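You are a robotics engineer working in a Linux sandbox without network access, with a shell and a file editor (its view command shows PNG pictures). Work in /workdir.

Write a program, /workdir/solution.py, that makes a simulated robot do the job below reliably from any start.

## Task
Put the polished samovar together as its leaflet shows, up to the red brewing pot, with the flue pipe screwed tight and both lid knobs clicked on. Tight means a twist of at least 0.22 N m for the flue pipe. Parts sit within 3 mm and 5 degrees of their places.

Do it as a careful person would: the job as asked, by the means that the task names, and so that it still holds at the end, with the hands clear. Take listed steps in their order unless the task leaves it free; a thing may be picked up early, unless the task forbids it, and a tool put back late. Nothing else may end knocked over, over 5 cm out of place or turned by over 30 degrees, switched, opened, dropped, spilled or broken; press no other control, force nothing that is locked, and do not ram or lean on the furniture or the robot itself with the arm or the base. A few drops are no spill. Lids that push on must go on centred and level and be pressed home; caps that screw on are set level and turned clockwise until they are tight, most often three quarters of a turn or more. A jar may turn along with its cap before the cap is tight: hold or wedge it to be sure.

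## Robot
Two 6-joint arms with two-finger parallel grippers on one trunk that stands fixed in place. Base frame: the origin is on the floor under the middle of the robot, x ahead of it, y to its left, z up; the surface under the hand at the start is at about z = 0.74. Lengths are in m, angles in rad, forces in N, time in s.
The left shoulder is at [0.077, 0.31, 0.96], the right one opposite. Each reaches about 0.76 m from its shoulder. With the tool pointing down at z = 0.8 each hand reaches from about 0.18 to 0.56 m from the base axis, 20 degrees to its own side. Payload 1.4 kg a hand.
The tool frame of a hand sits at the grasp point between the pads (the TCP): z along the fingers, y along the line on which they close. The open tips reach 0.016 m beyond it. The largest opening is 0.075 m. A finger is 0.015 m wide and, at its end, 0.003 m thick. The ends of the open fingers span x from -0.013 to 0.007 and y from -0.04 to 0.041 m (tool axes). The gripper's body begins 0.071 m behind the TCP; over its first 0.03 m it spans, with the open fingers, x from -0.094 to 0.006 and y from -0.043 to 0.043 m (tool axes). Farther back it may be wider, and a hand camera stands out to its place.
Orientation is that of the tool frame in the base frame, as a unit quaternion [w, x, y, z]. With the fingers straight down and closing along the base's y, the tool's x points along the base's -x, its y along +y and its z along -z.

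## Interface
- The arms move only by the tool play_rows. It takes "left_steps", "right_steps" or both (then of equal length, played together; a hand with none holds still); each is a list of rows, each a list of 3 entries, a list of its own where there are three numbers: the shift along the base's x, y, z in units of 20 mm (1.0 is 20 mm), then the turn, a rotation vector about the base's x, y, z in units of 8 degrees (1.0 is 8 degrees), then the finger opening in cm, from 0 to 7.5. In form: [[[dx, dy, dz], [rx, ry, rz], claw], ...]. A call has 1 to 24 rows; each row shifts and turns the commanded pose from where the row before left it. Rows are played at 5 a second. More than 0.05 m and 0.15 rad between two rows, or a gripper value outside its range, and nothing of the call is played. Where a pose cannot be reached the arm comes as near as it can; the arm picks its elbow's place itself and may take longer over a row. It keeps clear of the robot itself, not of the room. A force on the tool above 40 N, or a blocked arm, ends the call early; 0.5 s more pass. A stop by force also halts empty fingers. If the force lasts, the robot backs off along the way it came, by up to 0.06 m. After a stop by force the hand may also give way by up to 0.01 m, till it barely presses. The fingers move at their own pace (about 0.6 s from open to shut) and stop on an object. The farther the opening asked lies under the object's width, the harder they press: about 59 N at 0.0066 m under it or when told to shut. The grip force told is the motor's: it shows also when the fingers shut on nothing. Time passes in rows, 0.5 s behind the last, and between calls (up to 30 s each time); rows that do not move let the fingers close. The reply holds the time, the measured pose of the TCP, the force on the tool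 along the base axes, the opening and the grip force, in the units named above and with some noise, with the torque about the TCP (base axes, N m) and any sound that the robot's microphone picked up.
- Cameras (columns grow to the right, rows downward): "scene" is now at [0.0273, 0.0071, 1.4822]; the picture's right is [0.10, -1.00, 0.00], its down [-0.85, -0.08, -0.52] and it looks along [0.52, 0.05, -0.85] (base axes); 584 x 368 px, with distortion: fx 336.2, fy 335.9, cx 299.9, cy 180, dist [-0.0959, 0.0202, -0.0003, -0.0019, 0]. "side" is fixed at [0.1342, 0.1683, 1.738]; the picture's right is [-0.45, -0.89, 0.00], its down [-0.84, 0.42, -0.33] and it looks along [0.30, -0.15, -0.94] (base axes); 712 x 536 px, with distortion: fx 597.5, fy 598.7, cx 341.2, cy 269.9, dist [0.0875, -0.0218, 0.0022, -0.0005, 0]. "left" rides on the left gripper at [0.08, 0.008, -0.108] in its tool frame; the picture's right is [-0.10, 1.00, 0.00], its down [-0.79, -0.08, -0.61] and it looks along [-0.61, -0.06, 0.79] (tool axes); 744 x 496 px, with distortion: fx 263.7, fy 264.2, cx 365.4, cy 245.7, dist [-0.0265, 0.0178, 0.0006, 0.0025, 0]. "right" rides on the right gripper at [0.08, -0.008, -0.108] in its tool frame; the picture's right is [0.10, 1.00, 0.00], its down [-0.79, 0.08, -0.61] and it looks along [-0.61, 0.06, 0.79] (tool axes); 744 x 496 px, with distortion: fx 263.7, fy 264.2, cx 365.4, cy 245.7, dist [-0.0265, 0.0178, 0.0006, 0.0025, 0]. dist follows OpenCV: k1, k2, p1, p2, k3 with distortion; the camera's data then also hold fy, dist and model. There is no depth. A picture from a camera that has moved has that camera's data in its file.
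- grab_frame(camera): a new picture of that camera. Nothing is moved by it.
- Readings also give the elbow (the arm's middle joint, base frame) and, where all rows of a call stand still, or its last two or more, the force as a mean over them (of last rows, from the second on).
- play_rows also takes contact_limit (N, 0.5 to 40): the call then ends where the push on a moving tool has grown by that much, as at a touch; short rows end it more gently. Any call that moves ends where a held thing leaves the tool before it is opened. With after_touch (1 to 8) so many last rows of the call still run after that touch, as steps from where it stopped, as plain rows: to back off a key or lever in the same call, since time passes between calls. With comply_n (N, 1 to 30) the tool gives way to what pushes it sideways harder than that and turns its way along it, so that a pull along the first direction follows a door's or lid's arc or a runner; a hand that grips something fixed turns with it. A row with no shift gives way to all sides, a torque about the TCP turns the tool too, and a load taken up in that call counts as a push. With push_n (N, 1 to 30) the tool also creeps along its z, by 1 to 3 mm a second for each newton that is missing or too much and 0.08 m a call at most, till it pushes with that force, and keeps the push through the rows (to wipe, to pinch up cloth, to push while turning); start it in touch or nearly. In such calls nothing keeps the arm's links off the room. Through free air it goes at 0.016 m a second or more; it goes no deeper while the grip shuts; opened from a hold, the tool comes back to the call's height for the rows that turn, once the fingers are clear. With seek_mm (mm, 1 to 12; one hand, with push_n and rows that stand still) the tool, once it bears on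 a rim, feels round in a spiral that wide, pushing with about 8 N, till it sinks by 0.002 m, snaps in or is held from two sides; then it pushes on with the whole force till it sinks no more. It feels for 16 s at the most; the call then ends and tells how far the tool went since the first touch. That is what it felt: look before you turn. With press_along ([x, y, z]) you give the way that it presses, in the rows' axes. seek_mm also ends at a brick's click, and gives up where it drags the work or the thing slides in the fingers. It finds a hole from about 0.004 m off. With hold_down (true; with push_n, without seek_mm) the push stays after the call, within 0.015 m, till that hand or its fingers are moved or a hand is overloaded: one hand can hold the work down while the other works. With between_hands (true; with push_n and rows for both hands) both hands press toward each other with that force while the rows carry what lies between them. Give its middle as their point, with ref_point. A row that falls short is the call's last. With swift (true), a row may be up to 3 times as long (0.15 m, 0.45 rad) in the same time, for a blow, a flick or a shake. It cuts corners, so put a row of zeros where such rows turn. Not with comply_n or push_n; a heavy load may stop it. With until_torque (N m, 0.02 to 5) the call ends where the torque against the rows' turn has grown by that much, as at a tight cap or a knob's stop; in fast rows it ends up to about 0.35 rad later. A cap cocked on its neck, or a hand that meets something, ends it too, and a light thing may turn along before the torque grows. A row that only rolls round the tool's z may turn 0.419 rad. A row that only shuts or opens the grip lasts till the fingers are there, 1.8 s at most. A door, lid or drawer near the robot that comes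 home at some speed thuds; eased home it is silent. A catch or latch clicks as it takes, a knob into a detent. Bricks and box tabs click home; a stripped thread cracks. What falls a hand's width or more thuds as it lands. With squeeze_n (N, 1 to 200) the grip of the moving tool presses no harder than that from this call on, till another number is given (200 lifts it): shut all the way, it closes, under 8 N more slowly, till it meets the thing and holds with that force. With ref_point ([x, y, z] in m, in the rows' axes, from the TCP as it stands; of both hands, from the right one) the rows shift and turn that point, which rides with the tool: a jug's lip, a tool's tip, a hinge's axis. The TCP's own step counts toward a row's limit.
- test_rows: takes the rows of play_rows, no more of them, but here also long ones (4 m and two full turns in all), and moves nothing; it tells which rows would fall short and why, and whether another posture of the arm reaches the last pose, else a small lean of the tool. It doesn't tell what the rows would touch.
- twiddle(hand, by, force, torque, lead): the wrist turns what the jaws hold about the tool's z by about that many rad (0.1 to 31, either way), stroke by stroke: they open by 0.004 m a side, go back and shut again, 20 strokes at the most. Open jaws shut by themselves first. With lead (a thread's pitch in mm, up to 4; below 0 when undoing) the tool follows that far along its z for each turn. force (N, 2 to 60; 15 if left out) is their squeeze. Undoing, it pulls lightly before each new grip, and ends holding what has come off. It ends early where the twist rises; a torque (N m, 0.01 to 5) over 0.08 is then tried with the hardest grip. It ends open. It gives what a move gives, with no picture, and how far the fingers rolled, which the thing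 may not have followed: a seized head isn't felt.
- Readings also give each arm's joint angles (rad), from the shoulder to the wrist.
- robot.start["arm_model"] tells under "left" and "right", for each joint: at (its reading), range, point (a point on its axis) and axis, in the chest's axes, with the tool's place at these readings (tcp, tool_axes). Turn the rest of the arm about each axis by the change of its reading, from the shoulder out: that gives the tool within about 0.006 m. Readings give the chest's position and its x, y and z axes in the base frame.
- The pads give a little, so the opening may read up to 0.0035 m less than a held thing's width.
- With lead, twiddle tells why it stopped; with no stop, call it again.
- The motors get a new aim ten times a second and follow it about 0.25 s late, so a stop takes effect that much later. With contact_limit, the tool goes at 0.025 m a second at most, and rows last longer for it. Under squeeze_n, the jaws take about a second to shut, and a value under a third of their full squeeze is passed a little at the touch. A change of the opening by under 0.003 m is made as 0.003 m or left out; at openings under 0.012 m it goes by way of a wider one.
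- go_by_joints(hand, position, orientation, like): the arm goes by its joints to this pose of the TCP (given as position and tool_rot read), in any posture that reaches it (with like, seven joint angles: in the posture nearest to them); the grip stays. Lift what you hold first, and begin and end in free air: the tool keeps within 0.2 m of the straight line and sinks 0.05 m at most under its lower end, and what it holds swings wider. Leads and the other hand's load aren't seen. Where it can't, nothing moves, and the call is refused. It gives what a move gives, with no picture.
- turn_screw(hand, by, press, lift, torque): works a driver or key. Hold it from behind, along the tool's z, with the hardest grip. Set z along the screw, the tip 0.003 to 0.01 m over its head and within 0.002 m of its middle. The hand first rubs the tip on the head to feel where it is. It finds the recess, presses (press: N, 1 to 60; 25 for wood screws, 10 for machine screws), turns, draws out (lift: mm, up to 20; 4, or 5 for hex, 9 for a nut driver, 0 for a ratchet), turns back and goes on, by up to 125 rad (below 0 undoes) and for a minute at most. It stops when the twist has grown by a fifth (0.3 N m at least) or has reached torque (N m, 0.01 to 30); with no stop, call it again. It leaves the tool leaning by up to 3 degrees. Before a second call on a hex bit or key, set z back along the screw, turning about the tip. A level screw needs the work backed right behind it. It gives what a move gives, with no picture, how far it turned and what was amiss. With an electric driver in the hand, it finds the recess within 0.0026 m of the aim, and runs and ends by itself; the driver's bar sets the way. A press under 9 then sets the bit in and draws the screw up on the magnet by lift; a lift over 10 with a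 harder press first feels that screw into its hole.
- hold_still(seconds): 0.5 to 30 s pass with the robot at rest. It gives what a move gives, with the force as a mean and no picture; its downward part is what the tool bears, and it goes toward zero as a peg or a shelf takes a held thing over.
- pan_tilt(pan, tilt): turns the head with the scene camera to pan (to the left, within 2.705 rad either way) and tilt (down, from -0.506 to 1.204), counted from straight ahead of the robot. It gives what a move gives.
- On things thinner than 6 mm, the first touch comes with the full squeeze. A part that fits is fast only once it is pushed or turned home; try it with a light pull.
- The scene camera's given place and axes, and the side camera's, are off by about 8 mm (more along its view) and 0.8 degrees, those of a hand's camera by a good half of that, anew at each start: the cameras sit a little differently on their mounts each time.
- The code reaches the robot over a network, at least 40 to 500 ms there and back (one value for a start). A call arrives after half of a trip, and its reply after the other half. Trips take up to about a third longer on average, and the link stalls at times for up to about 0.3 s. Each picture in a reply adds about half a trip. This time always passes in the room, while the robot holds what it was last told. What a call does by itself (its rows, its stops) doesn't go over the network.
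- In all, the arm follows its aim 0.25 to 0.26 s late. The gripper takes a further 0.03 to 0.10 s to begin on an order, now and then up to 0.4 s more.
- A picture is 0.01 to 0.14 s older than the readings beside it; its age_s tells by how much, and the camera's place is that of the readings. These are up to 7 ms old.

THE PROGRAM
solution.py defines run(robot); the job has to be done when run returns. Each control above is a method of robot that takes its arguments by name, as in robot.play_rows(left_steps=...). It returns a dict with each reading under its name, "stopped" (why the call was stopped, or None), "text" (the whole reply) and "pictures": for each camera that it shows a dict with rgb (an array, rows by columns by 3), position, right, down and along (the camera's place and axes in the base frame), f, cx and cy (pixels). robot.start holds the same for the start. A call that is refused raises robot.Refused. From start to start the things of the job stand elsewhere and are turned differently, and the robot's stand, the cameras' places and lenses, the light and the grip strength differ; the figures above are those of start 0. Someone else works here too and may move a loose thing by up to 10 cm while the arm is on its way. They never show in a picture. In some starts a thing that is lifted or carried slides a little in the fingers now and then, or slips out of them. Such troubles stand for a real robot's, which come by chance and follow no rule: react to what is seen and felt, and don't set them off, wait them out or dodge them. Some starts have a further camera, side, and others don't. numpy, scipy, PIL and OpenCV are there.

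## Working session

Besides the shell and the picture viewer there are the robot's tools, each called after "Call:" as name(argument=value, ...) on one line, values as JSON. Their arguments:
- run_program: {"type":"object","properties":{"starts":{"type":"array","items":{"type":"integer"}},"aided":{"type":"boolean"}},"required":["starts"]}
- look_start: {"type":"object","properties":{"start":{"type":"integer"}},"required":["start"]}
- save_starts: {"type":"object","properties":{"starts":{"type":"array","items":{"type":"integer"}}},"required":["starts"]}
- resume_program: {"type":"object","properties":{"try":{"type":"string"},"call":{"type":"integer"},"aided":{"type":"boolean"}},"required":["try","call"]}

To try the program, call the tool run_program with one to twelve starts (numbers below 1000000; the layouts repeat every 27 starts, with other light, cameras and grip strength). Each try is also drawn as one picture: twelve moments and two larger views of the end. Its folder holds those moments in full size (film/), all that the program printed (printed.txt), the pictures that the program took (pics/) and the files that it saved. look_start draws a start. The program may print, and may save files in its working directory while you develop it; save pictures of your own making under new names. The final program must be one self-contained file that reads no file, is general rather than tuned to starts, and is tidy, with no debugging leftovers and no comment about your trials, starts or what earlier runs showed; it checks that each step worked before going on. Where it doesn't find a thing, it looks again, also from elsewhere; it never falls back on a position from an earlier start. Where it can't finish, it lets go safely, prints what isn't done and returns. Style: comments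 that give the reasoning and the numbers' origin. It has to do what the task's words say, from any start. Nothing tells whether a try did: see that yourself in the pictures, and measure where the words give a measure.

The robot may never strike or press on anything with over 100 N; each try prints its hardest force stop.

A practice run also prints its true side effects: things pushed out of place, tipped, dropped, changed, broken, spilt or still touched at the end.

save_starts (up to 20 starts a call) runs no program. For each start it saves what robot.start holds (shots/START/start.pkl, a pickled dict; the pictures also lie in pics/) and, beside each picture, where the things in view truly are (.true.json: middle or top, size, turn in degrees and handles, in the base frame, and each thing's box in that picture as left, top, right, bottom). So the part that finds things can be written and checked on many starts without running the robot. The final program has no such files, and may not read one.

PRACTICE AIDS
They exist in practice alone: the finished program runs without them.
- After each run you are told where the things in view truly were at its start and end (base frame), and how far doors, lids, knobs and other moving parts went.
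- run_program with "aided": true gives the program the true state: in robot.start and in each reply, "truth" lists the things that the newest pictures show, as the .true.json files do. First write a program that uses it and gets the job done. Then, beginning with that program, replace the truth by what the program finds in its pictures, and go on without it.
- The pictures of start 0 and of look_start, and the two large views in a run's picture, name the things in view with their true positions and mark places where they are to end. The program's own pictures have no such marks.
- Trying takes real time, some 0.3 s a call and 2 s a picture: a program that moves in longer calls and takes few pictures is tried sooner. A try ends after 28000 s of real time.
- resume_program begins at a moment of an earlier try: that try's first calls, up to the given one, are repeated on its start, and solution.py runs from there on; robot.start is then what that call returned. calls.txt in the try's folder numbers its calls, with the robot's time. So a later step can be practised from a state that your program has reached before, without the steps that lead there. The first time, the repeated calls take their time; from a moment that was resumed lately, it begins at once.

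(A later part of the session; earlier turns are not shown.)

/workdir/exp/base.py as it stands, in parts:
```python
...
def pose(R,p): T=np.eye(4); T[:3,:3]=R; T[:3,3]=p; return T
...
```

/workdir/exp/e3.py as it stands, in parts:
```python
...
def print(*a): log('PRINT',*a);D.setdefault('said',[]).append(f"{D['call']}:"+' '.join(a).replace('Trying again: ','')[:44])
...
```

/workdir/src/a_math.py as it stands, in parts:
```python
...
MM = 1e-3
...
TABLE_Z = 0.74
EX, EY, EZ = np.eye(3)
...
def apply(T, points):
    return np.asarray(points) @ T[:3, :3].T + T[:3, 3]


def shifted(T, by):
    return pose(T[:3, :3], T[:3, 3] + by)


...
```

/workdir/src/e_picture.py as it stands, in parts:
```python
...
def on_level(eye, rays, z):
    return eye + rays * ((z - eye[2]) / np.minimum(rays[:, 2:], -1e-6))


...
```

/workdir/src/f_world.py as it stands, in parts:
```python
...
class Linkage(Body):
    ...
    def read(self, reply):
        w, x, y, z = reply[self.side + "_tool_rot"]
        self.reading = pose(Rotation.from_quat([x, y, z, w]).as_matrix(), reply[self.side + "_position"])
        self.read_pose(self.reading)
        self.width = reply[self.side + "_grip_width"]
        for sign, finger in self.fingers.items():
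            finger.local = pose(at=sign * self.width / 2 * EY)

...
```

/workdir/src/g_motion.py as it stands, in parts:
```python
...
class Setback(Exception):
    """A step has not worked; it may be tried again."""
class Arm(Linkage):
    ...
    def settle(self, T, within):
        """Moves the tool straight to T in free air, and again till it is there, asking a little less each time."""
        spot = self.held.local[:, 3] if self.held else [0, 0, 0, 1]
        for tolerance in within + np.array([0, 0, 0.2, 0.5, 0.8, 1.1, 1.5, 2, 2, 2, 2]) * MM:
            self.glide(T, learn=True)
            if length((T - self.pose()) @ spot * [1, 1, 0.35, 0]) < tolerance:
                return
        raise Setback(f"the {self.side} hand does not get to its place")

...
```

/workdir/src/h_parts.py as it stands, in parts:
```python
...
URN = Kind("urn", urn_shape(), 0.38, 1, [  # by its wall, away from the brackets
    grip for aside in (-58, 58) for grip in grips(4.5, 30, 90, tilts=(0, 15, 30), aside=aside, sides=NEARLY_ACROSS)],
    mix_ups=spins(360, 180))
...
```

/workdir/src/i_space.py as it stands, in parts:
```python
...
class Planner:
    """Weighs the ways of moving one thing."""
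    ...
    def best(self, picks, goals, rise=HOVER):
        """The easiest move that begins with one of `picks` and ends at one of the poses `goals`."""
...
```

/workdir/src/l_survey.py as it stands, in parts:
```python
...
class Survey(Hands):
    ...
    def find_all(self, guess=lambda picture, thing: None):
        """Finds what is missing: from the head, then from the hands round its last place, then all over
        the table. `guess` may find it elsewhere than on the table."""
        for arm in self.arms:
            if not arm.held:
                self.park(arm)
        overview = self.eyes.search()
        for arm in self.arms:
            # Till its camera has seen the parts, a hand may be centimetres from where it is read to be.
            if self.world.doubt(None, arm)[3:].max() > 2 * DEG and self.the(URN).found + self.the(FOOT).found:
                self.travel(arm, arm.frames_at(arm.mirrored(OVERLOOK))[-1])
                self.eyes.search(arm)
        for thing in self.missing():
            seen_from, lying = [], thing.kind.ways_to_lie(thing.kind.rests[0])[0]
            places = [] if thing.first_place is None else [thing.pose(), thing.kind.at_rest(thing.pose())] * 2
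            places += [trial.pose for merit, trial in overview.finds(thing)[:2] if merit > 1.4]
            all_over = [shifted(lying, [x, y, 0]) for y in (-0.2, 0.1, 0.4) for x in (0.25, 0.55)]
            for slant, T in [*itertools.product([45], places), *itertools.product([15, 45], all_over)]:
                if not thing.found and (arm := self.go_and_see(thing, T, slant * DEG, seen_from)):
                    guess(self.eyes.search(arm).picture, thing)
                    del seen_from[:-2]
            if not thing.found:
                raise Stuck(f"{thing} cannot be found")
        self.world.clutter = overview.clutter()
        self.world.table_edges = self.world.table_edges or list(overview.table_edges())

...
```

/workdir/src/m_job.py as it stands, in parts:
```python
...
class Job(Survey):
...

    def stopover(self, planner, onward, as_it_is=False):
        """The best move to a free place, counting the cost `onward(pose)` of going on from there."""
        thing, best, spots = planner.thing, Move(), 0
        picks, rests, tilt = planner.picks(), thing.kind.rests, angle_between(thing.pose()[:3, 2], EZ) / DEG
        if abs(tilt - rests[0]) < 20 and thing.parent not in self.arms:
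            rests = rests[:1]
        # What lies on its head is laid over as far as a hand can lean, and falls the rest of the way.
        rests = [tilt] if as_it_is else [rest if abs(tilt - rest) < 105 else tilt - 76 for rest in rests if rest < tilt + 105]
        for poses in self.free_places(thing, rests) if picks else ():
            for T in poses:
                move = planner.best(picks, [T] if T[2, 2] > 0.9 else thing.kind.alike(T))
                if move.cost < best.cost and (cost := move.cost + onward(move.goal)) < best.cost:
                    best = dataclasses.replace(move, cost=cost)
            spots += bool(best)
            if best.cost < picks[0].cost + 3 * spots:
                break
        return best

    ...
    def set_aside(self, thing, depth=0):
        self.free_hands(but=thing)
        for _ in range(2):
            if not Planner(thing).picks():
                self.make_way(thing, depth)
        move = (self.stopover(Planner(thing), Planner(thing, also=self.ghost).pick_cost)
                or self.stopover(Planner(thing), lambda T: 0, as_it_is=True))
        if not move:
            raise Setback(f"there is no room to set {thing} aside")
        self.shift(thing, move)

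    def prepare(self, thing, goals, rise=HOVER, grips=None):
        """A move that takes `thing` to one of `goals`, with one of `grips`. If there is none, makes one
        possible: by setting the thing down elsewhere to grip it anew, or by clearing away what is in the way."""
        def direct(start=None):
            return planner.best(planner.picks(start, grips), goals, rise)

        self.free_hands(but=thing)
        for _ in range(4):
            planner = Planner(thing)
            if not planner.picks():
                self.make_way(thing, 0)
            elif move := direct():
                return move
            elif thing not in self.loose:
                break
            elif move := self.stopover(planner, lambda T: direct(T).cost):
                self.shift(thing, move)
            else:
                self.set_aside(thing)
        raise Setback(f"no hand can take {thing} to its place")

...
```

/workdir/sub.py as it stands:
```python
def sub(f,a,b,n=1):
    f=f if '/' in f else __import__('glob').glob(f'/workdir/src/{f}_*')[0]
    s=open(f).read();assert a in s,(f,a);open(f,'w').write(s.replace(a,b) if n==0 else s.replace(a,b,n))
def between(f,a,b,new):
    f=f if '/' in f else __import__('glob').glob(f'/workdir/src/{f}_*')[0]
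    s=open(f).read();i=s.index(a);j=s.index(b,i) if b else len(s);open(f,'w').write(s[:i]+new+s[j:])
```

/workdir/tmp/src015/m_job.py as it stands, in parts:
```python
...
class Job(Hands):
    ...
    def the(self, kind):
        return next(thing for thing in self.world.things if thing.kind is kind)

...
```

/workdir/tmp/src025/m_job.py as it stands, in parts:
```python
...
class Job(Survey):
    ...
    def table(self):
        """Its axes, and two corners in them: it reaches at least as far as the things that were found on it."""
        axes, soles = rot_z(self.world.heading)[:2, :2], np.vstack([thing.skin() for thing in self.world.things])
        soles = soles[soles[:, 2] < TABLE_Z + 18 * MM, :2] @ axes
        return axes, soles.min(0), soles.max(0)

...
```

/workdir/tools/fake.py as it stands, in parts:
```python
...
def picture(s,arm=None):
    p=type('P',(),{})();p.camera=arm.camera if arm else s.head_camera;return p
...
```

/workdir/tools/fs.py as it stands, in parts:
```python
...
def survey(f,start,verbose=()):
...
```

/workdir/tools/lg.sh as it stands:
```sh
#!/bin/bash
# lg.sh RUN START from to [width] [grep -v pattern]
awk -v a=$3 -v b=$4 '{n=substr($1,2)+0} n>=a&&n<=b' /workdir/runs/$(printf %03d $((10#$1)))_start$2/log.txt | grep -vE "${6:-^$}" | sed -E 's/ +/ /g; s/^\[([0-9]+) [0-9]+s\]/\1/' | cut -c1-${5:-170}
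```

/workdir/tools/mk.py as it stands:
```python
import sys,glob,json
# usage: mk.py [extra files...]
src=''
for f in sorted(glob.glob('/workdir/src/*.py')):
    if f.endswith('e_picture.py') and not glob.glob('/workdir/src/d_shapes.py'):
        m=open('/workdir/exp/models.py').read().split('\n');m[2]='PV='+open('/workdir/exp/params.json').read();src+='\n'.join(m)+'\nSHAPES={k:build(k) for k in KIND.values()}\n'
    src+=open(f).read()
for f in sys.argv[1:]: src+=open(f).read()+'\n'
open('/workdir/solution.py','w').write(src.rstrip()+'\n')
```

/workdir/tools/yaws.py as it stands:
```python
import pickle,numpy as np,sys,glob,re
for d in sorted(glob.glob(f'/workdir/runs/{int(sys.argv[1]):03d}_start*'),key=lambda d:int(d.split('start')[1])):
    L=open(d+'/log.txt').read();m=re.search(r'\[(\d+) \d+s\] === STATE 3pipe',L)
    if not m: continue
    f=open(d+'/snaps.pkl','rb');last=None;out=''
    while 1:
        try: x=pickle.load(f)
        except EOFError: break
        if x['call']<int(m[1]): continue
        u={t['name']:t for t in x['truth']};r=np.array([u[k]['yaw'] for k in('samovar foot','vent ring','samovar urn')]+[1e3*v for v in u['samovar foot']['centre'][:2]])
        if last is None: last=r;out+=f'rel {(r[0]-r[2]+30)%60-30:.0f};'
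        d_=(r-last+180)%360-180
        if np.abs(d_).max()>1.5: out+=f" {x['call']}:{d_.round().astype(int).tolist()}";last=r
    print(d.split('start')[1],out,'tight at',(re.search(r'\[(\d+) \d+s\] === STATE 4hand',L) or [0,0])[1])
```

```bash
cd /workdir && grep "glide l" runs/031_start78/log.txt | awk '{n=substr($1,2)+0} n>=410' | sed -E 's/ +/ /g' | cut -c1-90 | head -50; grep "SITS\|STATE" runs/031_start80/log.txt | sed -E 's/ +/ /g' | uniq | head -30; python tools/yaws.py 31 2>&1 | head -20 | cut -c1-250
```

```text
[410 750s] glide l err [-1.5 15.5 -0.5] z 793.3 [-2.0, 7.1, 15.0] 0.44 
[411 751s] glide l err [-0.8 16.3 -0.2] z 793.0 [-1.8, 6.8, 17.3] 0.55 
[417 762s] glide l err [ 0.8 0.4 -1.8] z 962.9 [-4.2, 4.6, -2.3] 
[585 1030s] glide l err [-0.6 1.3 -1.1] z 779.3 [-0.2, -0.3, 1.8] L 
[586 1031s] glide l err [-0.3 -0. 0.9] z 781.2 [-3.4, -0.2, -0.7] L 
[588 1033s] glide l err [ 1.4 -0.7 0.3] z 780.7 [0.5, 0.1, 0.1] L 
[589 1034s] glide l err [-1. 0.1 0.2] z 780.6 [0.8, 0.4, -1.1] L 
[591 1037s] glide l err [-0.3 -0.2 -0.9] z 758.3 [-0.2, 0.3, 1.8] L 
[595 1043s] glide l err [1.4 0. 0.4] z 780.2 [-0.4, 0.2, -1.5] 
[601 1057s] glide l err [ 0.1 -0.1 -1.1] z 918.6 [-0.1, -0.3, 1.2] L 
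[604 1059s] glide l err [0.1 0. 1.7] z 912.9 [2.1, -1.3, 0.3] 
[605 1061s] glide l err [-0.2 -0. 0.8] z 907.0 [-1.3, 1.0, 2.5] 
[612 1075s] glide l err [-0.4 0.4 1.9] z 966.5 [-0.6, 0.7, -2.2] 
[619 1088s] glide l err [-1.2 -0.9 2.5] z 783.5 [-2.0, 2.4, 1.1] L 
[620 1090s] glide l err [-0.7 -0.1 0.5] z 781.4 [-2.8, 5.5, 1.0] L 
[622 1092s] glide l err [ 0.1 -1.2 1.4] z 761.0 [-1.0, 1.1, 1.5] L 
[623 1093s] glide l err [-0.2 -0.6 0.5] z 760.2 [0.7, -1.6, 0.1] L 
[627 1099s] glide l err [-0.2 -0.8 -2.8] z 776.7 [-0.3, 0.3, -1.7] 
[633 1111s] glide l err [-0.3 1. -1.5] z 918.3 [-0.1, -0.7, 0.3] L 
[634 1112s] glide l err [-0.5 0.3 -0.8] z 919.0 [-0.4, 1.1, -0.1] L 
[635 1114s] glide l err [-0.4 0.6 -1. ] z 918.8 [-2.7, 0.4, 0.0] L 
[638 1117s] glide l err [-0.4 0.1 -1. ] z 911.2 [1.0, 0.6, 2.2] 
[639 1119s] glide l err [-0.4 -0.5 0.7] z 907.0 [-0.6, 0.9, 3.1] 
[646 1132s] glide l err [ 0.9 -1.9 -0.3] z 966.0 [0.1, 0.6, -2.2] 
[764 1362s] glide l err [-0.4 -0.5 -0.3] z 1022.4 [-2.8, 1.3, -3.1] L 
[766 1366s] glide l err [-0.6 -0.1 2.3] z 978.8 [0.2, 0.1, 1.6] L 
[767 1367s] glide l err [-0.3 -0.6 -0.6] z 976.0 [-1.0, 0.8, 2.0] L 
[770 1371s] glide l err [ 1.5 -1. -1.6] z 980.2 [-1.4, 0.9, -2.9] 
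[777 1385s] glide l err [0.2 0.4 1.5] z 954.9 [2.0, -2.8, 0.8] L 
[778 1387s] glide l err [ 0.2 0.4 -1.4] z 952.0 [0.3, 0.9, -0.2] L 
[779 1388s] glide l err [-0.5 0.1 -0.3] z 953.1 [-1.3, 0.2, -3.2] L 
[782 1391s] glide l err [-0.8 -1.2 0.6] z 946.6 [2.4, -2.3, 0.4] 
[783 1393s] glide l err [0.4 0.3 2.3] z 942.2 [0.9, -0.5, -0.1] 
[784 1394s] glide l err [0.1 0.2 1.2] z 941.1 [-0.1, 0.5, 0.0] 
[788 1401s] glide l err [ 1.8 -1.1 -1.2] z 1026.4 [-2.6, 3.1, -2.7] 
[796 1427s] glide l err [ 0.1 -0. 1.4] z 790.7 [-2.0, 3.9, 1.9] L 
[798 1429s] glide l err [-0.4 -0.3 0.9] z 771.7 [-0.1, -0.4, 1.5] L 
[803 1436s] glide l err [-0.1 -1.5 -1. ] z 779.2 [-0.5, -0.8, -2.4] 
[811 1457s] glide l err [-1. -0.5 0.8] z 903.4 [-0.1, -0.8, 0.2] 
[814 1461s] glide l err [0.3 1. 3.4] z 966.0 [0.0, -0.1, -2.4] 
[824 1487s] glide l err [-2.1 -0.4 -3. ] z 788.1 [1.6, -0.9, 1.4] L 
[825 1489s] glide l err [ 0.2 0.1 -0.2] z 791.0 [-0.5, -0.8, -1.8] L 
[827 1491s] glide l err [-0.1 -0.8 -1.1] z 771.6 [-1.3, 0.1, 1.2] L 
[832 1498s] glide l err [ 2. -1.1 1. ] z 781.0 [1.0, -1.3, -1.3] 
[839 1514s] glide l err [ 0.9 -1.1 1.6] z 1005.9 [3.2, -4.4, 3.2] L 
[840 1515s] glide l err [ 0.5 -0.1 1.3] z 1005.5 [2.3, -2.0, 1.4] L 
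[841 1516s] glide l err [-1.4 0.2 -2. ] z 1002.3 [0.2, 0.8, 1.7] L 
[842 1518s] glide l err [ 0.7 -0.6 -0.7] z 1003.6 [-2.8, 1.3, -3.4] L 
[845 1520s] glide l err [ 0.9 -1.6 0.6] z 1004.9 [2.2, -2.8, 1.8] L 
[846 1522s] glide l err [ 1.6 -0.5 0.2] z 1004.5 [-4.3, 3.1, -4.4] L 
[1 1s] === STATE 0foot cpu 1
[52 143s] === STATE 0surveyed cpu 18
[140 271s] === STATE 1ring cpu 27
[177 318s] SITS ring [-0.2 -0.8 0.2 -0.2 -0.4 -0.2]
[177 318s] === STATE 2urn cpu 29
[275 460s] SITS urn [ 0.3 -0.5 0.1 0. -0. -0.4]
[275 460s] === STATE 3pipe cpu 40
[530 814s] SITS pipe [ 0.4 -0.4 0.2 -0.1 -0.1 -4.5]
[530 814s] === STATE 4handle cpu 61
[575 873s] SITS handle [-0.3 -0.1 1.4 -0. -1. -0.1]
[575 873s] === STATE 5handle cpu 64
[612 922s] SITS handle [-0.4 0.3 0.3 -0.3 0.5 -0.2]
[612 922s] === STATE 6key cpu 67
[689 1027s] SITS key [-0.3 -0.5 -0.1 -0.5 0.5 -0.2]
[689 1027s] === STATE 7lid cpu 72
[731 1085s] SITS lid [-0.3 0.2 0.1 -0.1 0.1 0.2]
[731 1085s] === STATE 8knob cpu 75
[765 1136s] SITS knob [ 0.4 0. -0.4 0.6 -0.8 0.1]
[765 1136s] === STATE 9knob cpu 79
[881 1326s] SITS knob [-0.5 0.7 -0.6 -0.2 0.1 -0.1]
[881 1326s] === STATE 10crown cpu 88
[957 1455s] SITS crown [-0.2 -1. -0. -0.2 0.1 0. ]
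[957 1455s] === STATE 11pot cpu 103
[997 1507s] SITS pot [ 1.4 -0.6 0.3 -0.8 -0.9 0.3]
[997 1507s] === STATE 12cap cpu 107
[1075 1632s] SITS cap [ 0.1 -0.2 0.3 0.1 0.4 -0. ]
45 rel 0; tight at 491
62 rel -2; 368:[-2, -2, -1, 0, 0] tight at 375
70 rel 1; tight at 410
71 rel -1; tight at 400
73 rel -1; 418:[-6, -7, -7, -3, -3] tight at 425
74 rel -1; 383:[-4, -4, -4, -2, -2] tight at 390
76 rel -1; tight at 430
77 rel -2; tight at 453
78 rel 0; 379:[-10, -7, 2, 9, -5] 413:[-30, -15, -2, 11, 9] tight at 418
79 rel 1; tight at 434
80 rel -1; 523:[-2, -2, -2, 2, 1] tight at 530
```

```bash
cd /workdir && grep -n "PRINT\|STATE\|MOVE" runs/031_start79/log.txt | sed -E 's/ +/ /g' | tail -22 | cut -c1-200; sed -n '/^class Planner/,/^def viewpoint/p' src/i_space.py; sed -n '/^@dataclasses/,/^class Planner/p' src/i_space.py | tail -30
```

```text
381:[434 713s] === STATE 4handle cpu 53
383:[435 713s] MOVE handle right cost 4.6 tilt 47 w 17 from [619. -75.9] to [410.4 -23.1 876.9]
420:[477 771s] === STATE 5handle cpu 56
422:[478 771s] MOVE handle right cost 4.1 tilt 52 w 17 from [ 607.9 -134.9] to [289.2 83.8 877.1]
453:[513 822s] === STATE 6key cpu 59
455:[514 822s] MOVE key left cost 5.5 tilt 34 w 31 from [657. 285.] to [293. -34.3 814.8]
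485:[550 879s] === STATE 7lid cpu 62
487:[551 879s] MOVE lid left cost 0.8 tilt 12 w 44 from [381.3 459.1] to [349.9 29. 893.6]
519:[588 936s] === STATE 8knob cpu 65
521:[589 936s] MOVE knob left cost 1.2 tilt 12 w 18 from [315.2 167.4] to [317.6 57.6 906.5]
558:[632 998s] === STATE 9knob cpu 69
560:[633 998s] MOVE knob left cost 0.9 tilt 24 w 18 from [387. 191.4] to [383.8 -1.3 906.7]
579:[654 1029s] PRINT Trying again: the lid knob has slipped out
601:[679 1092s] MOVE knob left cost 7.1 tilt 35 w 18 from [379.3 162.5] to [330. 490. 740.]
642:[726 1160s] PRINT Trying again: the left hand does not get to its place
646:[731 1174s] PRINT Trying again: there is no room to set the lid knob aside
649:[734 1181s] PRINT Trying again: there is no room to set the lid knob aside
652:[737 1188s] PRINT Trying again: there is no room to set the lid knob aside
654:[739 1192s] PRINT Trying again: there is no room to set the lid knob aside
656:[741 1198s] PRINT Trying again: there is no room to set the lid knob aside
658:[743 1203s] PRINT Trying again: there is no room to set the lid knob aside
659:[743 1203s] PRINT Giving up: too many setbacks. Not fitted: the brewing pot, the crown, the brewing pot lid, the lid knob.
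class Planner:
    """Weighs the ways of moving one thing."""

    def __init__(self, thing, but=(), also=()):
        self.thing = thing
        self.spaces = {arm: Space(arm, [thing, *but], also, other_arm=False) for arm in thing.world.arms}
        self.efforts = {}

    def effort(self, arm, tool, opening, rise):
        key = arm, (tool + 1e-7).round(4).tobytes(), opening, rise
        if key not in self.efforts:
            self.efforts[key] = effort(self.spaces[arm], tool, opening, rise)
        return self.efforts[key]

    def picks(self, start=None, grips=None):
        """The ways of picking the thing up from the pose `start`, or from where it is, best first."""
        if start is None:
            start, arm = self.thing.pose(), self.thing.parent
            if arm in self.spaces:
                return [Move(0, arm, arm.grip, inverse(self.thing.local))] if not grips or arm.grip in grips else []
        picks = [Move(grip.cost + self.effort(arm, T, grip.opening, HOVER), arm, grip, tool)
                 for grip in grips or self.thing.kind.grips for tool, T in zip(grip.tools, start @ grip.askew @ grip.tools)
                 if workable(T) for arm in self.spaces]
        return sorted((pick for pick in picks if pick.cost < np.inf), key=lambda pick: pick.cost)

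    def pick_cost(self, start=None):
        return min((pick.cost for pick in self.picks(start)), default=np.inf)

    def best(self, picks, goals, rise=HOVER):
        """The easiest move that begins with one of `picks` and ends at one of the poses `goals`."""
        best = Move()
        for pick, goal in itertools.product(picks, goals):
            if pick.cost > best.cost - 0.05:
                break
            if workable(T := goal @ pick.tool):
                cost = pick.cost + self.effort(pick.arm, T, pick.grip.opening, rise)
                if cost < best.cost:
                    best = dataclasses.replace(pick, cost=cost, goal=goal)
        return best


# ----------------------------------------------------------------------------
# Choosing where a hand's camera looks from
# ----------------------------------------------------------------------------

STANCES = [(abs(lean - 10) / 120 + (roll / 130) ** 2, rot_y(-lean * DEG) @ DOWN @ rot_z(roll * DEG))
           for lean in (-15, 10, 35, 60) for roll in range(-100, 101, 25)]


def viewpoint(arms, thing, T, slant, unlike=(), blocking=(), lowest=0):
@dataclasses.dataclass
class Move:
    cost: float = np.inf
    arm: Arm = None
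    grip: Grip = None
    tool: np.ndarray = None  # in the thing's frame
    goal: np.ndarray = None

    def __bool__(self):
        return self.arm is not None


class Planner:
```

```bash
cd /workdir && cat src/h_parts.py
```

```text
# ----------------------------------------------------------------------------
# The parts, and the ways in which each can be held
# ----------------------------------------------------------------------------

TURNS = 24  # directions round a part's axis that are tried
PAD = np.array([-1, 0, 7]) * MM  # the middle of a fingertip's pad, in the tool's frame
TIP_CORNERS = np.array([[6.4, 0, 15.4], [-5, 0, 15.4]]) * MM


def turned(T, steps):
    return T @ pose(rot_z(2 * np.pi * steps / TURNS))


class Grip:
    """A way of holding a part; lengths in mm, angles in degrees. The fingers close along the part's y
    and are tilted about it by `tilt`, camera down. On a part that stands their tips end at `height`.
    On one that lies they cross its axis at `height` and end `past` beyond it. The pads may be `aside` of the
    axis, or stay `short` of it. `sides` are the steps by which the grip may be turned round the part; fingers
    that come `askew` turn the part as they shut."""

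    def __init__(self, tilt, width, opening, height, past=None, aside=0, short=0, sides=range(TURNS), askew=0, cost=0,
                 axes=np.eye(3)):
        rot = rot_y(-tilt * DEG) @ DOWN
        corners = (TIP_CORNERS - PAD) @ rot.T / MM
        pad = ((-np.sign(tilt) * short, aside, height - corners[:, 2].min()) if past is None
               else (np.sign(tilt) * (past - (np.sign(tilt) * corners[:, 0]).max()), aside, height))
        self.tools = [turned(pose(), side) @ pose(axes) @ pose(rot, np.array(pad) * MM - rot @ PAD) for side in sides]
        self.askew = pose(rot_z(askew * DEG))
        self.width, self.opening, self.cost = width * MM, opening * MM, cost + abs(askew) / 12


def grips(*size, tilts=(-30, -15, 0, 12, 24, 34, 41, 47, 52), **options):
    return [Grip(tilt, *size, **options) for tilt in tilts]


ACROSS = (0, TURNS // 2)
NEARLY_ACROSS = [side + step for side in ACROSS for step in range(-3, 4)]
ALONG = [square + tilt for square in (-90, 90) for tilt in (-35, -18, 0, 15, 28, 38, 43, 47)]
UPENDED = (-160, -145, -133, 120, 135, 150, 180)
PIPE_END = Grip(0, 34, 56, 112)
KNOB_SIDES = grips(18, 30, 3.5) + grips(18, 30, 13, past=5, tilts=ALONG, cost=2)
KEY_BOW = [  # by its faces, or by its edges
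    *(grip for askew in (0, -15, 15, -30, 30) for grip in grips(4.5, 34, 28, sides=ACROSS, askew=askew)),
    *grips(31.4, 48, 27, sides=(6, 18), cost=1), *grips(31.4, 48, 27, sides=(5, 7, 17, 19), cost=3)]


@dataclasses.dataclass(eq=False)
class Kind:
    name: str
    shape: Shape
    kg: float = 0
    fold: int = TURNS  # how often it looks the same in a full turn
    grips: list = ()
    rests: tuple = (0,)  # the tilts about its x (degrees) in which it can lie on the table, the usual one first
    mix_ups: list = (pose(),)  # the ways round that are hard to tell apart from afar

    def on_table(self, T, x=0.0, y=0.0):
        """The pose, turned as T, in which it rests on the table with its middle at (x, y)."""
        middle, lowest = apply(T, self.shape.centre), apply(T, self.shape.skin)[:, 2].min()
        return shifted(T, [x - middle[0], y - middle[1], TABLE_Z - lowest])

    def at_rest(self, T):
        """The pose nearest to T in which it rests on the table."""
        tilt = min(self.rests, key=lambda rest: abs(rest * DEG - angle_between(T[:3, 2], EZ)))
        axis = rot_z(bearing(T[:, 2])) @ rot_y(tilt * DEG) @ EZ
        return self.on_table(pose(swing(T[:3, 2], axis) @ T[:3, :3]), *apply(T, self.shape.centre)[:2])

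    def ways_to_lie(self, rest):
        """Poses on the table, turned by steps that move its far end by about 15 mm."""
        T = self.on_table(pose(rot_x(rest * DEG)))
        if rest % 180 == 0 and self.fold == TURNS or self in (FOOT, LID):  # their pads and pins hardly show
            return [T]
        span = 2.4 if self is LEAFLET else 2 * np.pi / (1 if rest else self.fold)
        reach = length(apply(T, self.shape.skin)[:, :2]).max()
        return [pose(rot_z(yaw)) @ T for yaw in np.linspace(-span / 2, span / 2, int(span * reach / 0.018) + 4, False)]

    def alike(self, T):
        """The poses that cannot be told from T."""
        ends = (T, T @ pose(rot_x(np.pi))) if self is HANDLE else (T,)
        return [turned(end, steps) for end in ends for steps in range(0, TURNS, TURNS // self.fold)]


def spins(span, step, first=0):
    return [pose(rot_z(angle * DEG)) for angle in first + np.arange(0, span, step)]


FOOT = Kind("foot", foot_shape(), 1.0, 6, grips(9.4, 35, 50), mix_ups=spins(60, 7.5))  # by its stud
RING = Kind("vent ring", ring_shape(), 0.04, TURNS, grips(54, 75, 5) + grips(54, 75, 12, past=7, tilts=ALONG, cost=3), (0, 90))
URN = Kind("urn", urn_shape(), 0.38, 1, [  # by its wall, away from the brackets
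    grip for aside in (-58, 58) for grip in grips(4.5, 30, 90, tilts=(0, 15, 30), aside=aside, sides=NEARLY_ACROSS)],
    mix_ups=spins(360, 180))
PIPE = Kind("flue pipe", pipe_shape(), 0.13, TURNS, grips(34, 48, 112, past=7, tilts=(45, 58, 70, 82)) + [
    grip for height in (24, 68, 112) for grip in grips(34, 44, height, past=6, tilts=ALONG, cost=abs(height - 68) / 80)],
    (90, 0, 180), [pose(rot_x(end) @ rot_y(askew * DEG), 68 * MM * EZ) @ pose(at=-68 * MM * EZ)
                   for end in (0, np.pi) for askew in range(-8, 9, 4)])
HANDLE = Kind("handle", handle_shape(), 0.01, TURNS, [  # by its middle, or by the ends of its pins
    *grips(17, 26, 0, past=6, tilts=ALONG),
    *(Grip(0, 54, 66, -6.5, axes=rot_x(way * np.pi / 2), cost=1.5) for way in (-1, 1))], (90,))
KEY = Kind("tap key", key_shape(), 0.02, 2, KEY_BOW + grips(31.4, 44, 36.9, past=2.5, tilts=ALONG, sides=(6, 18), cost=4),
           (0, 100), spins(180, 20))
LID = Kind("lid", lid_shape(), 0.13, 2, grips(44, 58, 18), mix_ups=spins(180, 7.5))  # by its collar
KNOB = Kind("lid knob", knob_shape(), 0.005, TURNS, KNOB_SIDES + [  # leaning sideways, by its ends, or standing on its head
    *(Grip(tilt, 18, 28, 7, aside=11 * np.sin(lean * DEG), short=5, axes=rot_x(lean * DEG), cost=2)
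      for tilt in (-32, -26) for lean in (-22, -15, 15, 22)),
    *(Grip(0, 19, 30, -4.5, aside=9.5 * way, axes=rot_x(way * np.pi / 2), cost=3) for way in (-1, 1)),
    *grips(17.5, 30, 4.5, past=6, tilts=(-140, -133, 145), cost=3)], (0, 88, 180))
CROWN = Kind("crown", crown_shape(), 0.05, TURNS, [  # by its rim, or by its neck
    *grips(60, 75, 16), *grips(60, 75, 24, past=7, tilts=ALONG, cost=3), *grips(45.8, 66, 5, past=7, tilts=UPENDED, cost=3)],
    (0, 71, 180))
POT = Kind("brewing pot", pot_shape(), 0.1, 1, grips(72, 75, 18, sides=NEARLY_ACROSS), mix_ups=spins(360, 180))
CAP = Kind("brewing pot lid", cap_shape(), 0.02, TURNS, [  # by its knob, or by its rim
    *grips(15, 34, 16), *grips(15, 30, 19.5, tilts=(51, 53, 55), short=4, cost=1),
    *grips(46, 64, 7.7, past=7, tilts=ALONG, cost=3)], (0, 131))
HOLDER = Kind("polishing holder", holder_shape(), 0, 1, grips(39.5, 56, 11, sides=range(0, TURNS, 6)))  # is only slid
LEAFLET = Kind("leaflet", leaflet_shape(), fold=1)


class Thing(Body):
    def __init__(self, world, kind):
        super().__init__(world, None, pose(), np.zeros(6), kind.shape)
        world.things.append(self)
        self.kind = kind
        self.found = False
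        self.first_place = None
        self.false_places = []  # where it seemed to be, till it was looked at from close by
        self.maybe_hidden = False  # it is missing, but may still be where it was
        self.strayed = False  # it has been lost, and may lie in any way
        self.examined = False  # from close by, since it was last found
        self.put_back = 0  # how often, as it did not look right in the hand
        self.seat = None  # where it has been put in

    def __str__(self):
        return "the " + self.kind.name

    def set_found(self, found, maybe_hidden=False):
        self.examined, self.seat, self.maybe_hidden = False, None, maybe_hidden
        self.strayed |= not found
        for thing in self.group():
            thing.found = found

    def middle(self):
        return apply(self.pose(), self.shape.centre)

    def skin(self):
        return apply(self.pose(), self.shape.skin)

    def mix_ups(self):
        # From afar, small round things look much the same however they have fallen.
        if self.kind in (KNOB, CROWN, CAP) and self.strayed and not self.parent:
            return [inverse(self.pose()) @ self.kind.on_table(spin @ pose(rot_x(rest * DEG)), *self.middle()[:2])
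                    for rest in self.kind.rests for spin in spins(360, 20 if rest % 180 else 360)]
        return self.kind.mix_ups

    def call_in_doubt(self):
        self.examined, self.strayed = False, True

    def group(self):
        """Itself and all that it carries, the largest first."""
        return sorted((thing for thing in self.world.things if thing.rides_on(self)), key=lambda t: -t.shape.radius)
```

```bash
cd /workdir && sh tools/lg.sh 31 79 675 770 200 | cut -c1-190; sed -n '1,/^@dataclasses/p' src/i_space.py
```

```text
676 way r 1 [ 0.8 0.8 1.1 0.6 0.1 -0.7]
679 look r urn44 lid73 foot77 | TURN knob lead 2.8 yaw 138 t77 true [381. 157.] [736. 764.] t147 y-84.0
679 MOVE knob left cost 7.1 tilt 35 w 18 from [379.3 162.5] to [330. 490. 740.]
679 way r 1 [-1.3 -0.1 1.8 1.2 -0. -0. ]
681 way l 1 [-0.2 0.2 2.5 -0.3 0.5 0.6]
683 look l urn57 foot66 hand66 knob66 ring64 key64
684 glide l err [-2. 1.1 -2. ] z 779.4 [-1.5, -0.9, 1.7] L 
685 glide l err [ 2.5 -0.1 1.2] z 782.7 [3.9, -1.0, -2.9] L 
686 glide l err [-0.4 0.3 -0.5] z 780.9 [1.6, 0.7, 0.6] L 
687 look l urn55 foot62 | knob q61 d1.7,5.9 [386. 154.7 749. ] t79.2 true [381. 157.] [736. 764.] t147 y-84.0
688 glide l err [ 3.1 -0.1 2.1] z 783.3 [-2.4, -0.5, 0.3] L 
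689 glide l err [ 1.4 -0.4 0.4] z 781.6 [-2.8, 0.1, 1.2] L 
690 glide l err [0.6 0.5 0.9] z 782.1 [2.6, -0.4, -1.8] L 
691 look l urn59 foot60 | knob q64 d0.9,5.7 [385.3 154.3 749.4] t80.4 true [381. 157.] [736. 764.] t147 y-84.0
692 glide l err [-0.8 -0.7 0.1] z 761.2 [-2.8, -1.2, 2.0] L 
693 glide l err [-0.2 -0.2 -0.1] z 761.0 [-2.8, -0.2, 1.3] L 
696 opening 8.0 width 16.4 50.9
697 glide l err [1.5 0.4 1.6] z 790.9 [0.1, -0.4, -2.4] 
698 look l urn61 foot65 | knob q57 d9.9,3.2 [384. 162.8 791.8] t80.9 true [382. 157.] [779. 805.] t148 y-90.0
698 way l 2 [ 0.9 0.9 1.5 1. 0.5 -0.5]
700 VIEW knob right d 0.30 el 24 apart [65] cpu 0.1
700 way r 2 [ 1.3 1.1 0.9 0. 0.1 -0.7]
704 look lr | knob q49 d2.4,2.1 [329.4 492.9 760. ] t3.2 true [336. 492.] [739. 771.] t127 y60.0
705 glide l err [-0. 2.4 10.3] z 755.3 [-4.4, -0.9, 5.8] L 
706 glide l err [ 0.2 2.3 10.2] z 755.2 [-3.5, -0.2, 5.6] L 
707 glide l err [0.2 1.9 9.6] z 754.6 [-3.1, 1.9, 8.7] L 
708 glide l err [0.3 1.9 9.2] z 754.2 [-2.2, 3.0, 9.7] L 
709 glide l err [0.1 1.5 9.1] z 754.1 [-1.3, 5.2, 10.6] L 
711 look lr | knob q49 d0.3,1.3 [329. 490.5 754.1] t0.9 true [335. 490.] [735. 766.] t128 y63.0
712 glide l err [0.2 1. 7.6] z 754.7 [-2.3, 1.1, 8.0] 
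713 bear 3 z 755.0 [0.6, 4.3, 5.2]
715 look lr | knob q49 d0.6,1.2 [329.6 490.6 755.5] t0.5 true [335. 489.] [735. 766.] t127 y63.0
716 glide l err [1.7 0.6 9.8] z 754.8 [-2.3, 0.5, 9.2] L 
717 glide l err [ 1.9 -2. 9.1] z 754.1 [1.3, 6.5, 11.0] L 
718 glide l err [ 2.1 -3.7 9. ] z 754.0 [0.5, 5.6, 9.5] L 
719 glide l err [ 2.1 -3.7 9.2] z 754.2 [-2.1, -0.7, 8.7] L 
720 glide l err [ 2.4 -4.4 8.6] z 753.6 [0.7, 6.0, 9.9] L 
721 glide l err [ 2.1 -4.8 8.8] z 753.8 [0.6, 5.2, 9.3] L 
722 glide l err [ 2.1 -4.8 8.7] z 753.7 [1.5, 4.6, 9.9] L 
723 glide l err [ 2. -5.1 8.5] z 753.5 [0.4, 4.4, 9.0] L 
724 glide l err [ 1.9 -5.4 8.5] z 753.5 [-1.4, 2.0, 10.9] L 
725 glide l err [ 1.7 -5.5 8.6] z 753.6 [-1.1, 3.1, 9.6] L 
726 glide l err [ 1.9 -5.6 8.6] z 753.6 [0.0, 5.1, 9.1] L 
726 PRINT Trying again: the left hand does not get to its place
727 way r 2 [-1.3 -0.1 1.8 1.2 -0. -0. ]
730 glide l err [-8.8 -3.8 -7.5] z 805.5 [0.9, 0.7, -1.2] 
731 look s urn68 pipe70 lid77 foot83 hold74 pot71 key68 hand75 hand72 crow70 knob83 cap81
731 PRINT Trying again: there is no room to set the lid knob aside
733 glide l err [-6.7 -0. -7.1] z 858.1 [0.7, 0.0, -0.7] 
734 look s urn68 pipe70 lid77 foot83 hold74 pot70 key68 hand75 hand72 crow70 knob83 cap81
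734 PRINT Trying again: there is no room to set the lid knob aside
736 glide l err [-5.7 0.2 -6.1] z 893.9 [0.6, 0.6, -2.0] 
737 look s urn68 pipe70 lid77 foot83 hold74 pot71 key68 hand75 hand72 crow69 knob83 cap81
737 PRINT Trying again: there is no room to set the lid knob aside
739 look s urn69 pipe70 lid77 foot83 hold74 pot71 key68 hand75 hand72 crow69 knob83 cap80
739 PRINT Trying again: there is no room to set the lid knob aside
741 look s urn68 pipe70 lid77 foot83 hold74 pot71 key68 hand75 hand73 crow70 knob83 cap81
741 PRINT Trying again: there is no room to set the lid knob aside
743 look s urn68 pipe70 lid77 foot83 hold74 pot71 key69 hand75 hand74 crow70 knob83 cap81
743 PRINT Trying again: there is no room to set the lid knob aside
743 PRINT Giving up: too many setbacks. Not fitted: the brewing pot, the crown, the brewing pot lid, the lid knob.
749 END ring [0.7 0.7 0. ] yaw 0 tilt 0
749 END urn [-0.1 0.4 0. ] yaw 0 tilt 0
749 END pipe [0. 0. 0.] yaw 0 tilt 0
749 END key [0.5 0.3 0. ] yaw 0 tilt 0
749 END handle [0.5 0.7 0. ] yaw 0 tilt 45
749 END handle [1. 0.7 0. ] yaw 0 tilt 15
749 END lid [ 1.4 -0.1 0. ] yaw 0 tilt 0
749 END knob [-87.2 0.1 0. ] yaw 0 tilt 0
749 END knob [0.8 0.1 0. ] yaw 0 tilt 0
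749 END crown [ 281.4 -103.3 -179. ] yaw 0 tilt 0
749 END pot [ 157.2 -108.8 -201. ] yaw -65 tilt 0
749 END cap [ 118.3 299. -252. ] yaw 0 tilt 0
749 END foot [0. 0. 0.] yaw 0 tilt 0
749 VERDICT CHECK knob:87.2mm,0d,t0 crown:349.1mm,0d,t0 pot:277.4mm,-65d,t0 cap:408.5mm,0d,t0 ['48:the foot has been moved', '654:the lid knob has slipped out', '726:the left hand does not g
# ----------------------------------------------------------------------------
# Keeping clear of things, and finding a way between them
# ----------------------------------------------------------------------------

REACH_SLACK = 0.07  # rad kept from the joints' ends, for friction, load and corrections
WAY_CLEARANCE = 20 * MM  # a moving hand trails its command by 10 mm and more
TIGHTEST = 2.6 * MM  # skins that cross have points nearer than this


@functools.cache
def hand_balls(opening):
    """Points on a hand, and a margin for each that grows with its distance from the tips."""
    points = np.vstack([PALM.skin, CAMERA_STALK.skin]
                       + [shape.skin + sign * opening / 2 * EY for sign, shape in FINGERS.items()])
    points = np.vstack([thinned(points[(low < points[:, 2]) & (points[:, 2] <= high)], cell * MM)
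                        for low, high, cell in ((-0.008, 1, 4), (-0.04, -0.008, 9), (-1, -0.04, 17))])
    return np.column_stack([points, np.minimum(0.07 * (0.0154 - points[:, 2]), 6 * MM)])


@functools.cache
def limb_balls():
    return [(joint, np.column_stack([np.linspace(a, b, int(length(np.subtract(b, a)) / 25) + 2)]) * MM, r * MM)
            for joint, a, b, r in LIMBS if joint > 1]


def swollen(placed, by):
    """Clouds of points round the placed shapes, `by` m farther out."""
    return [apply(T, shape.coarse_skin) + by * way for shape, T in placed for way in np.vstack([np.eye(3), -np.eye(3)])]


class Space:
    """What one arm has to keep clear of, as a cloud of points."""

    def __init__(self, arm, but=(), also=(), other_arm=True):
        self.arm = arm
        clouds = [apply(arm.world.trunk.pose(), TRUNK.skin), *also]
        clouds += [thing.skin() for thing in arm.world.things if thing.found and thing not in but and thing is not arm.held]
        for other in arm.world.arms:
            if other_arm and other is not arm:
                clouds += swollen(other.shapes(), 20 * MM)  # the robot stops well before its arms meet
        self.tree = cKDTree(np.vstack(clouds + arm.world.clutter), balanced_tree=False, compact_nodes=False)

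    def gaps(self, q, opening, within, load=None):
        """Clearance of each point of the arm, and of the thing `load` in its hand, up to `within`."""
        frames, hand = self.arm.frames_at(q), hand_balls(round(opening, 3))
        groups = [(apply(frames[-1], hand[:, :3]), hand[:, 3])]
        groups += [(apply(frames[joint], points), radius) for joint, points, radius in limb_balls()]
        if load:
            groups.append((apply(frames[-1] @ load.local, load.shape.coarse_skin), 0))
        gaps = [np.minimum(self.tree.query(points, distance_upper_bound=within + np.max(margin))[0],
                           points[:, 2] - TABLE_Z + 1 * MM) - margin for points, margin in groups]
        return np.minimum(np.concatenate(gaps), within)

    def gap(self, q):
        arm = self.arm
        return self.gaps(q, arm.width if arm.held else arm.opening, 40 * MM, arm.held).min()

    def detours(self, ends):
        """Postures to try on the way: first some above its two ends, then ever wilder mixes of those."""
        arm, known = self.arm, list(ends)
        # Higher up, the hand may have to draw back, or to lean back about what it holds.
        for up, (back, lean), q in itertools.product((0.04, 0.1, 0.18), ((0, 0), (0.07, 0), (0.03, 0.45)), ends):
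            T, (out, across, _) = arm.frames_at(q)[-1], rot_z(q[0]).T
            pivot = pose(at=(T @ arm.held.local if arm.held else T)[:3, 3])
            above = arm.posture(shifted(pivot, up * EZ - back * out) @ pose(rot_of(-lean * across)) @ inverse(pivot) @ T)
            if slack(above) > REACH_SLACK:
                known.append(above)
                yield above
        dice = np.random.default_rng(0)
        for wildness in np.linspace(0.1, 0.5, 400):
            one, other = dice.choice(known, 2)
            q = dice.normal(one + (other - one) * dice.random(6).round(), wildness)
            if slack(q := np.clip(q, JOINT_LOW + REACH_SLACK, JOINT_HIGH - REACH_SLACK)) > REACH_SLACK / 2:
                yield q

    def way_to(self, goal):
        """Postures that lead the arm to `goal`, if any. A tree of clear legs grows from each end till they meet."""
        ends = [self.arm.q, goal]
        # The ends lie near things, so less room is asked for there.
        at_ends = np.array([min(gap, 0.6 * gap) - 1.5 * MM for gap in map(self.gap, ends)])

        def toward(start, end):
            """The last clear posture on the straight way from `start` to `end`."""
            whole, done, last = sweep(end - start), 0, start
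            while done < whole:
                q = start + (end - start) * done / whole
                need = min(clearance, *(at_ends + 0.08 * sweep(ends - q)))
                if (spare := self.gap(q) - need) < 0:
                    return last
                done, last = done + spare + max(need, 6 * MM), q
            return end

        def nearest(tree, q):
            return min(tree, key=lambda way: sweep(way[-1] - q))

        for clearance in (WAY_CLEARANCE, WAY_CLEARANCE / 3):
            trees = [[end] for end in ends[:1]], [[end] for end in ends[1:]]
            for aim, k in itertools.product([goal, *self.detours(ends)], (0, 1)):
                branch = nearest(trees[k], aim)
                if sweep((q := toward(branch[-1], aim)) - branch[-1]) < 10 * MM and q is not goal:
                    continue
                trees[k].append(branch := branch + [q])
                other = nearest(trees[1 - k], q)
                if toward(q, other[-1]) is other[-1]:
                    rest, way = (branch + other[::-1])[::1 - 2 * k], []
                    while len(rest) > 1:  # leaves out the corners that can be cut
                        rest = rest[next(i for i in range(len(rest) - 1, 0, -1)
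                                         if i == 1 or toward(rest[0], rest[i]) is rest[i]):]
                        way.append(rest[0])
                    return way


def sweep(change):
    """About how far (m) the farthest point of an arm moves when its joints change by so much."""
    return length(change * [0.55, 0.55, 0.4, 0.3, 0.22, 0.16])


# ----------------------------------------------------------------------------
# Choosing the hand and the grip for a move
# ----------------------------------------------------------------------------

HOVER = 40 * MM  # from this far above a hand takes its first look


def way_in(tool):
    """The fingers come from as nearly above as they can without sweeping sideways."""
    return unit(EZ - tool[2, 1] * tool[:3, 1])


def workable(tool):
    """The fingers point downward, and close along a line that is not too steep."""
    return tool[2, 2] < 0 and abs(tool[2, 1]) < 0.55


def effort(space, tool, opening, rise):
    """How awkward it is to work with the tool at this pose, and to rise from it."""
    low = space.arm.posture(tool)
    if slack(low) < REACH_SLACK:
        return np.inf
    high = space.arm.posture(shifted(tool, rise * way_in(tool)))
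    if slack(high) < REACH_SLACK:
        return np.inf
    gaps = space.gaps(low, opening, 20 * MM)
    for q in (high, (low + high) / 2):
        if gaps.min() > TIGHTEST:
            gaps = np.minimum(gaps, space.gaps(q, opening, 20 * MM))
    if gaps.min() <= TIGHTEST:
        return np.inf
    # The robot may refuse to go within 10 mm of its trunk, and it judges that by the motors' readings.
    by_trunk = TRUNK.distance(apply(forward(space.arm.side, low), PALM.coarse_skin), 20 * MM).min()
    # A nearly straight elbow magnifies the motors' jitter; a leaning hand sees less well and
    # meets the part askew.
    return (np.square(1 - gaps / (20 * MM)).sum() / 25 + 3 * ramp(min(low[2], high[2]), 1.3, 0.6) ** 2
            + ramp(min(slack(low), slack(high)), 0.4, REACH_SLACK) + 0.1 * low[5] ** 2
            + 2 * (1 + tool[2, 2]) + 6 * abs(tool[2, 1]) + 12 * ramp(by_trunk, 20 * MM, 0)
            + sum(2 * (length(change_between(T, tool) / spread(80, 25)) < 1) for T in space.arm.balked))


@dataclasses.dataclass
```

```bash
cd /workdir && export OMP_NUM_THREADS=1 && python - <<'EOF'
from sub import *
sub('l','''            all_over = [''','''            if self.the(URN).found:  # it is tall enough to hide another part from the head
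                eye, rim = overview.picture.told[:3, 3], apply(self.the(URN).pose(), 0.11 * EZ)
                places += 2 * [shifted(lying, on_level(eye, np.array([rim - eye]), TABLE_Z)[0] * [1, 1, 0])]
            all_over = [''')
sub('l','''        """Finds what is missing: from the head, then from the hands round its last place, then all over
        the table. `guess` may find it elsewhere than on the table."""''','''        """Finds what is missing: from the head, then from the hands round its last place and behind the urn,
        then all over the table. `guess` may find it elsewhere than on the table."""''')
sub('m','''    def stopover(self, planner, onward, as_it_is=False):
        """The best move to a free place, counting the cost `onward(pose)` of going on from there."""''','''    def stopover(self, planner, onward=lambda T: 0, as_it_is=False, above=0):
        """The best move to a free place, or to `above` m over one, counting the cost `onward(pose)` of going on from there."""''')
sub('m','''            for T in poses:
                move = planner.best(''','''            for T in (shifted(each, above * EZ) for each in poses):
                move = planner.best(''')
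sub('m','''        move = (self.stopover(Planner(thing), Planner(thing, also=self.ghost).pick_cost)
                or self.stopover(Planner(thing), lambda T: 0, as_it_is=True))
''','''        planner = Planner(thing)
        move = (self.stopover(planner, Planner(thing, also=self.ghost).pick_cost) or self.stopover(planner, as_it_is=True)
                or self.stopover(planner, as_it_is=True, above=12 * MM))  # the fingertips may reach below a small part
''')
sub('g','''        spot = self.held.local[:, 3] if self.held else [0, 0, 0, 1]
''','''        spot, lag = self.held.local[:, 3] if self.held else [0, 0, 0, 1], self.lag.copy()
''')
sub('g','''        raise Setback(f"the {self.side} hand does not get to its place")''','''        self.lag = lag  # a hand that is blocked learns nothing about friction
        raise Setback(f"the {self.side} hand does not get to its place")''')
EOF
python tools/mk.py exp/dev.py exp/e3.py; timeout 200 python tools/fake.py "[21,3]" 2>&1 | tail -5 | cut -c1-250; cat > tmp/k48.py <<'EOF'
exec(open('/workdir/tools/fs.py').read().split("if __name__")[0])
for n in range(27):
    try: survey(f'/workdir/shots/{n}/pics/000_scene.png',n)
    except Exception as e: print(n,'ERR',e)
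EOF
timeout 380 python tmp/k48.py 2>&1 | cut -c1-110
```

```text
21 cpu 18 sim 841 ring:l1 knob:l2 foot:l1 ring:l1 urn:l0 pipe:l4 pipe:l1 handle:r4 handle:r4 key:r4 lid:r1 knob:l1 knob:l2 crown:l1 pot:r2 cap:r1 []
3 cpu 20 sim 967 key:r0 foot:l0 ring:l1 crown:l0 urn:l0 pipe:l5 pipe:l2 pipe:l1 handle:l5 holder:l1 handle:l7 key:r4 lid:l1 knob:l1 knob:l1 crown:l0 pot:l4 cap:l4 []
0 key!!! 1.79,1.63 head 0.0 leaf 4.5 trunk 0.70 [-10.   -5.8  -0.1   0.   -0.   -0.3]
1 leaf!!! 0.91 foot!!! 1.81 urn!!! 0.84 hold!!! 1.78,1.69 pipe!!! 1.69,1.5,1.49 head 0.0 leaf 0.0 trunk 0.66 [
2 hold!!! 1.41 ring!!!  head -1.2 leaf -1.1 trunk 0.68 [-5.4  7.3 -1.2 -0.1  0.  -0.3]
3 leaf!!!  pot!!! 1.13 knob!!! 1.76,1.75,0.71 knob!!! 1.76,1.75,0.71 head 0.0 leaf 0.0 trunk 0.70 [-8.3 12.  -
4 leaf!!!  pipe!!! 1.86,1.82,1.71 head 0.0 leaf 0.0 trunk 0.61 [-6.8  5.9  0.1 -0.  -0.   0.3]
5 leaf!!! 1.71,1.18 foot!!! 1.94,1.16 urn!!!  pipe!!! 1.6,1.48,1.42 cap!!! 1.77,1.1,0.9 knob!!! 2.04,1.82 head
6 leaf!!!  head 0.0 leaf 0.0 trunk 0.68 [ 1.5  8.8 -0.3 -0.2  0.  -0.3]
7 pot!!! 1.17,1.16 hold!!! 1.8,1.6,1.04 head -0.9 leaf 1.1 trunk 0.70 [ 0.8  2.4 -0.8 -0.   0.  -0. ]
8 urn!!! 1.69 knob!!! 1.65,1.45,1.32 head -0.7 leaf -4.8 trunk 0.66 [-3.3 -7.4 -0.3  0.   0.  -0.2]
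9 pot!!!  pipe!!! 1.79,1.73,1.63 cap!!! 1.68,1.38,1.36 key!!!  knob!!! 1.47,1.46,1.0 head -0.2 leaf -3.9 trunk
10 leaf!!! 1.75 pipe!!! 1.83,1.78,1.7 key!!! 1.63,1.61,1.57 head 0.0 leaf 0.0 trunk 0.75 [-6.1  3.4 -1.5 -0.1 
11 urn!!!  pipe!!! 1.76,1.63,1.6 head -0.6 leaf -3.4 trunk 0.69 [-8.1 -0.2  0.1  0.  -0.  -0.6]
12 urn!!! 1.29 hold!!!  key!!! 1.74,1.68,1.18 head -0.1 leaf -8.2 trunk 0.63 [-1.4  6.   0.  -0.1 -0.  -0.7]
13 pot!!! 1.41,1.41,1.37 hold!!! 1.73 pipe!!! 1.91,1.81,1.78 head -0.4 leaf -0.1 trunk 0.66 [ 5.2  0.5 -0.4 -0
14 leaf!!! 1.56 foot!!! 1.69,1.59 hold!!! 1.25 pipe!!! 1.87,1.72,1.61 key!!! 1.76,1.69,1.48 head 0.0 leaf 0.0 
15 urn!!!  head -0.4 leaf 1.9 trunk 0.74 [ 4.1 14.4 -1.3 -0.1  0.   0.7]
16 cap!!! 1.78 key!!!  knob!!! 1.5,1.05,0.99 head -1.2 leaf -5.3 trunk 0.67 [-1.6  5.7 -0.9 -0.   0.   0. ]
17 key!!! 1.66 knob!!! 1.31,1.22,0.9 knob!!! 1.31,1.22,0.9 head -0.5 leaf -8.1 trunk 0.70 [-1.6 -1.  -1.1  0. 
18 leaf!!! 0.94 urn!!! 1.43 knob!!! 2.19,1.92,1.75 head 0.0 leaf 0.0 trunk 0.69 [ -7.9 -11.5  -1.1   0.   -0. 
19 urn!!! 1.34 pot!!! 1.68,1.49,1.24 hold!!!  cap!!! 1.72,1.66,1.53 head -0.3 leaf -4.8 trunk 0.73 [-6.4 -3.7 
20 leaf!!! 1.67 urn!!! 1.31 hold!!! 1.55,0.92,0.88 pipe!!! 1.8,1.77,1.68 cap!!! 1.88 key!!! 1.55,1.43,1.29 hea
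21 foot!!! 1.58 urn!!! 1.07 pipe!!! 1.59,1.56,1.52 head -0.3 leaf 7.7 trunk 0.67 [-5.2  1.9 -0.3 -0.  -0.   0.
22 leaf!!!  urn!!! 1.65 hold!!! 1.67 pipe!!! 1.87,1.74,1.65 key!!! 1.68,1.66,1.54 head 0.0 leaf 0.0 trunk 0.69
```

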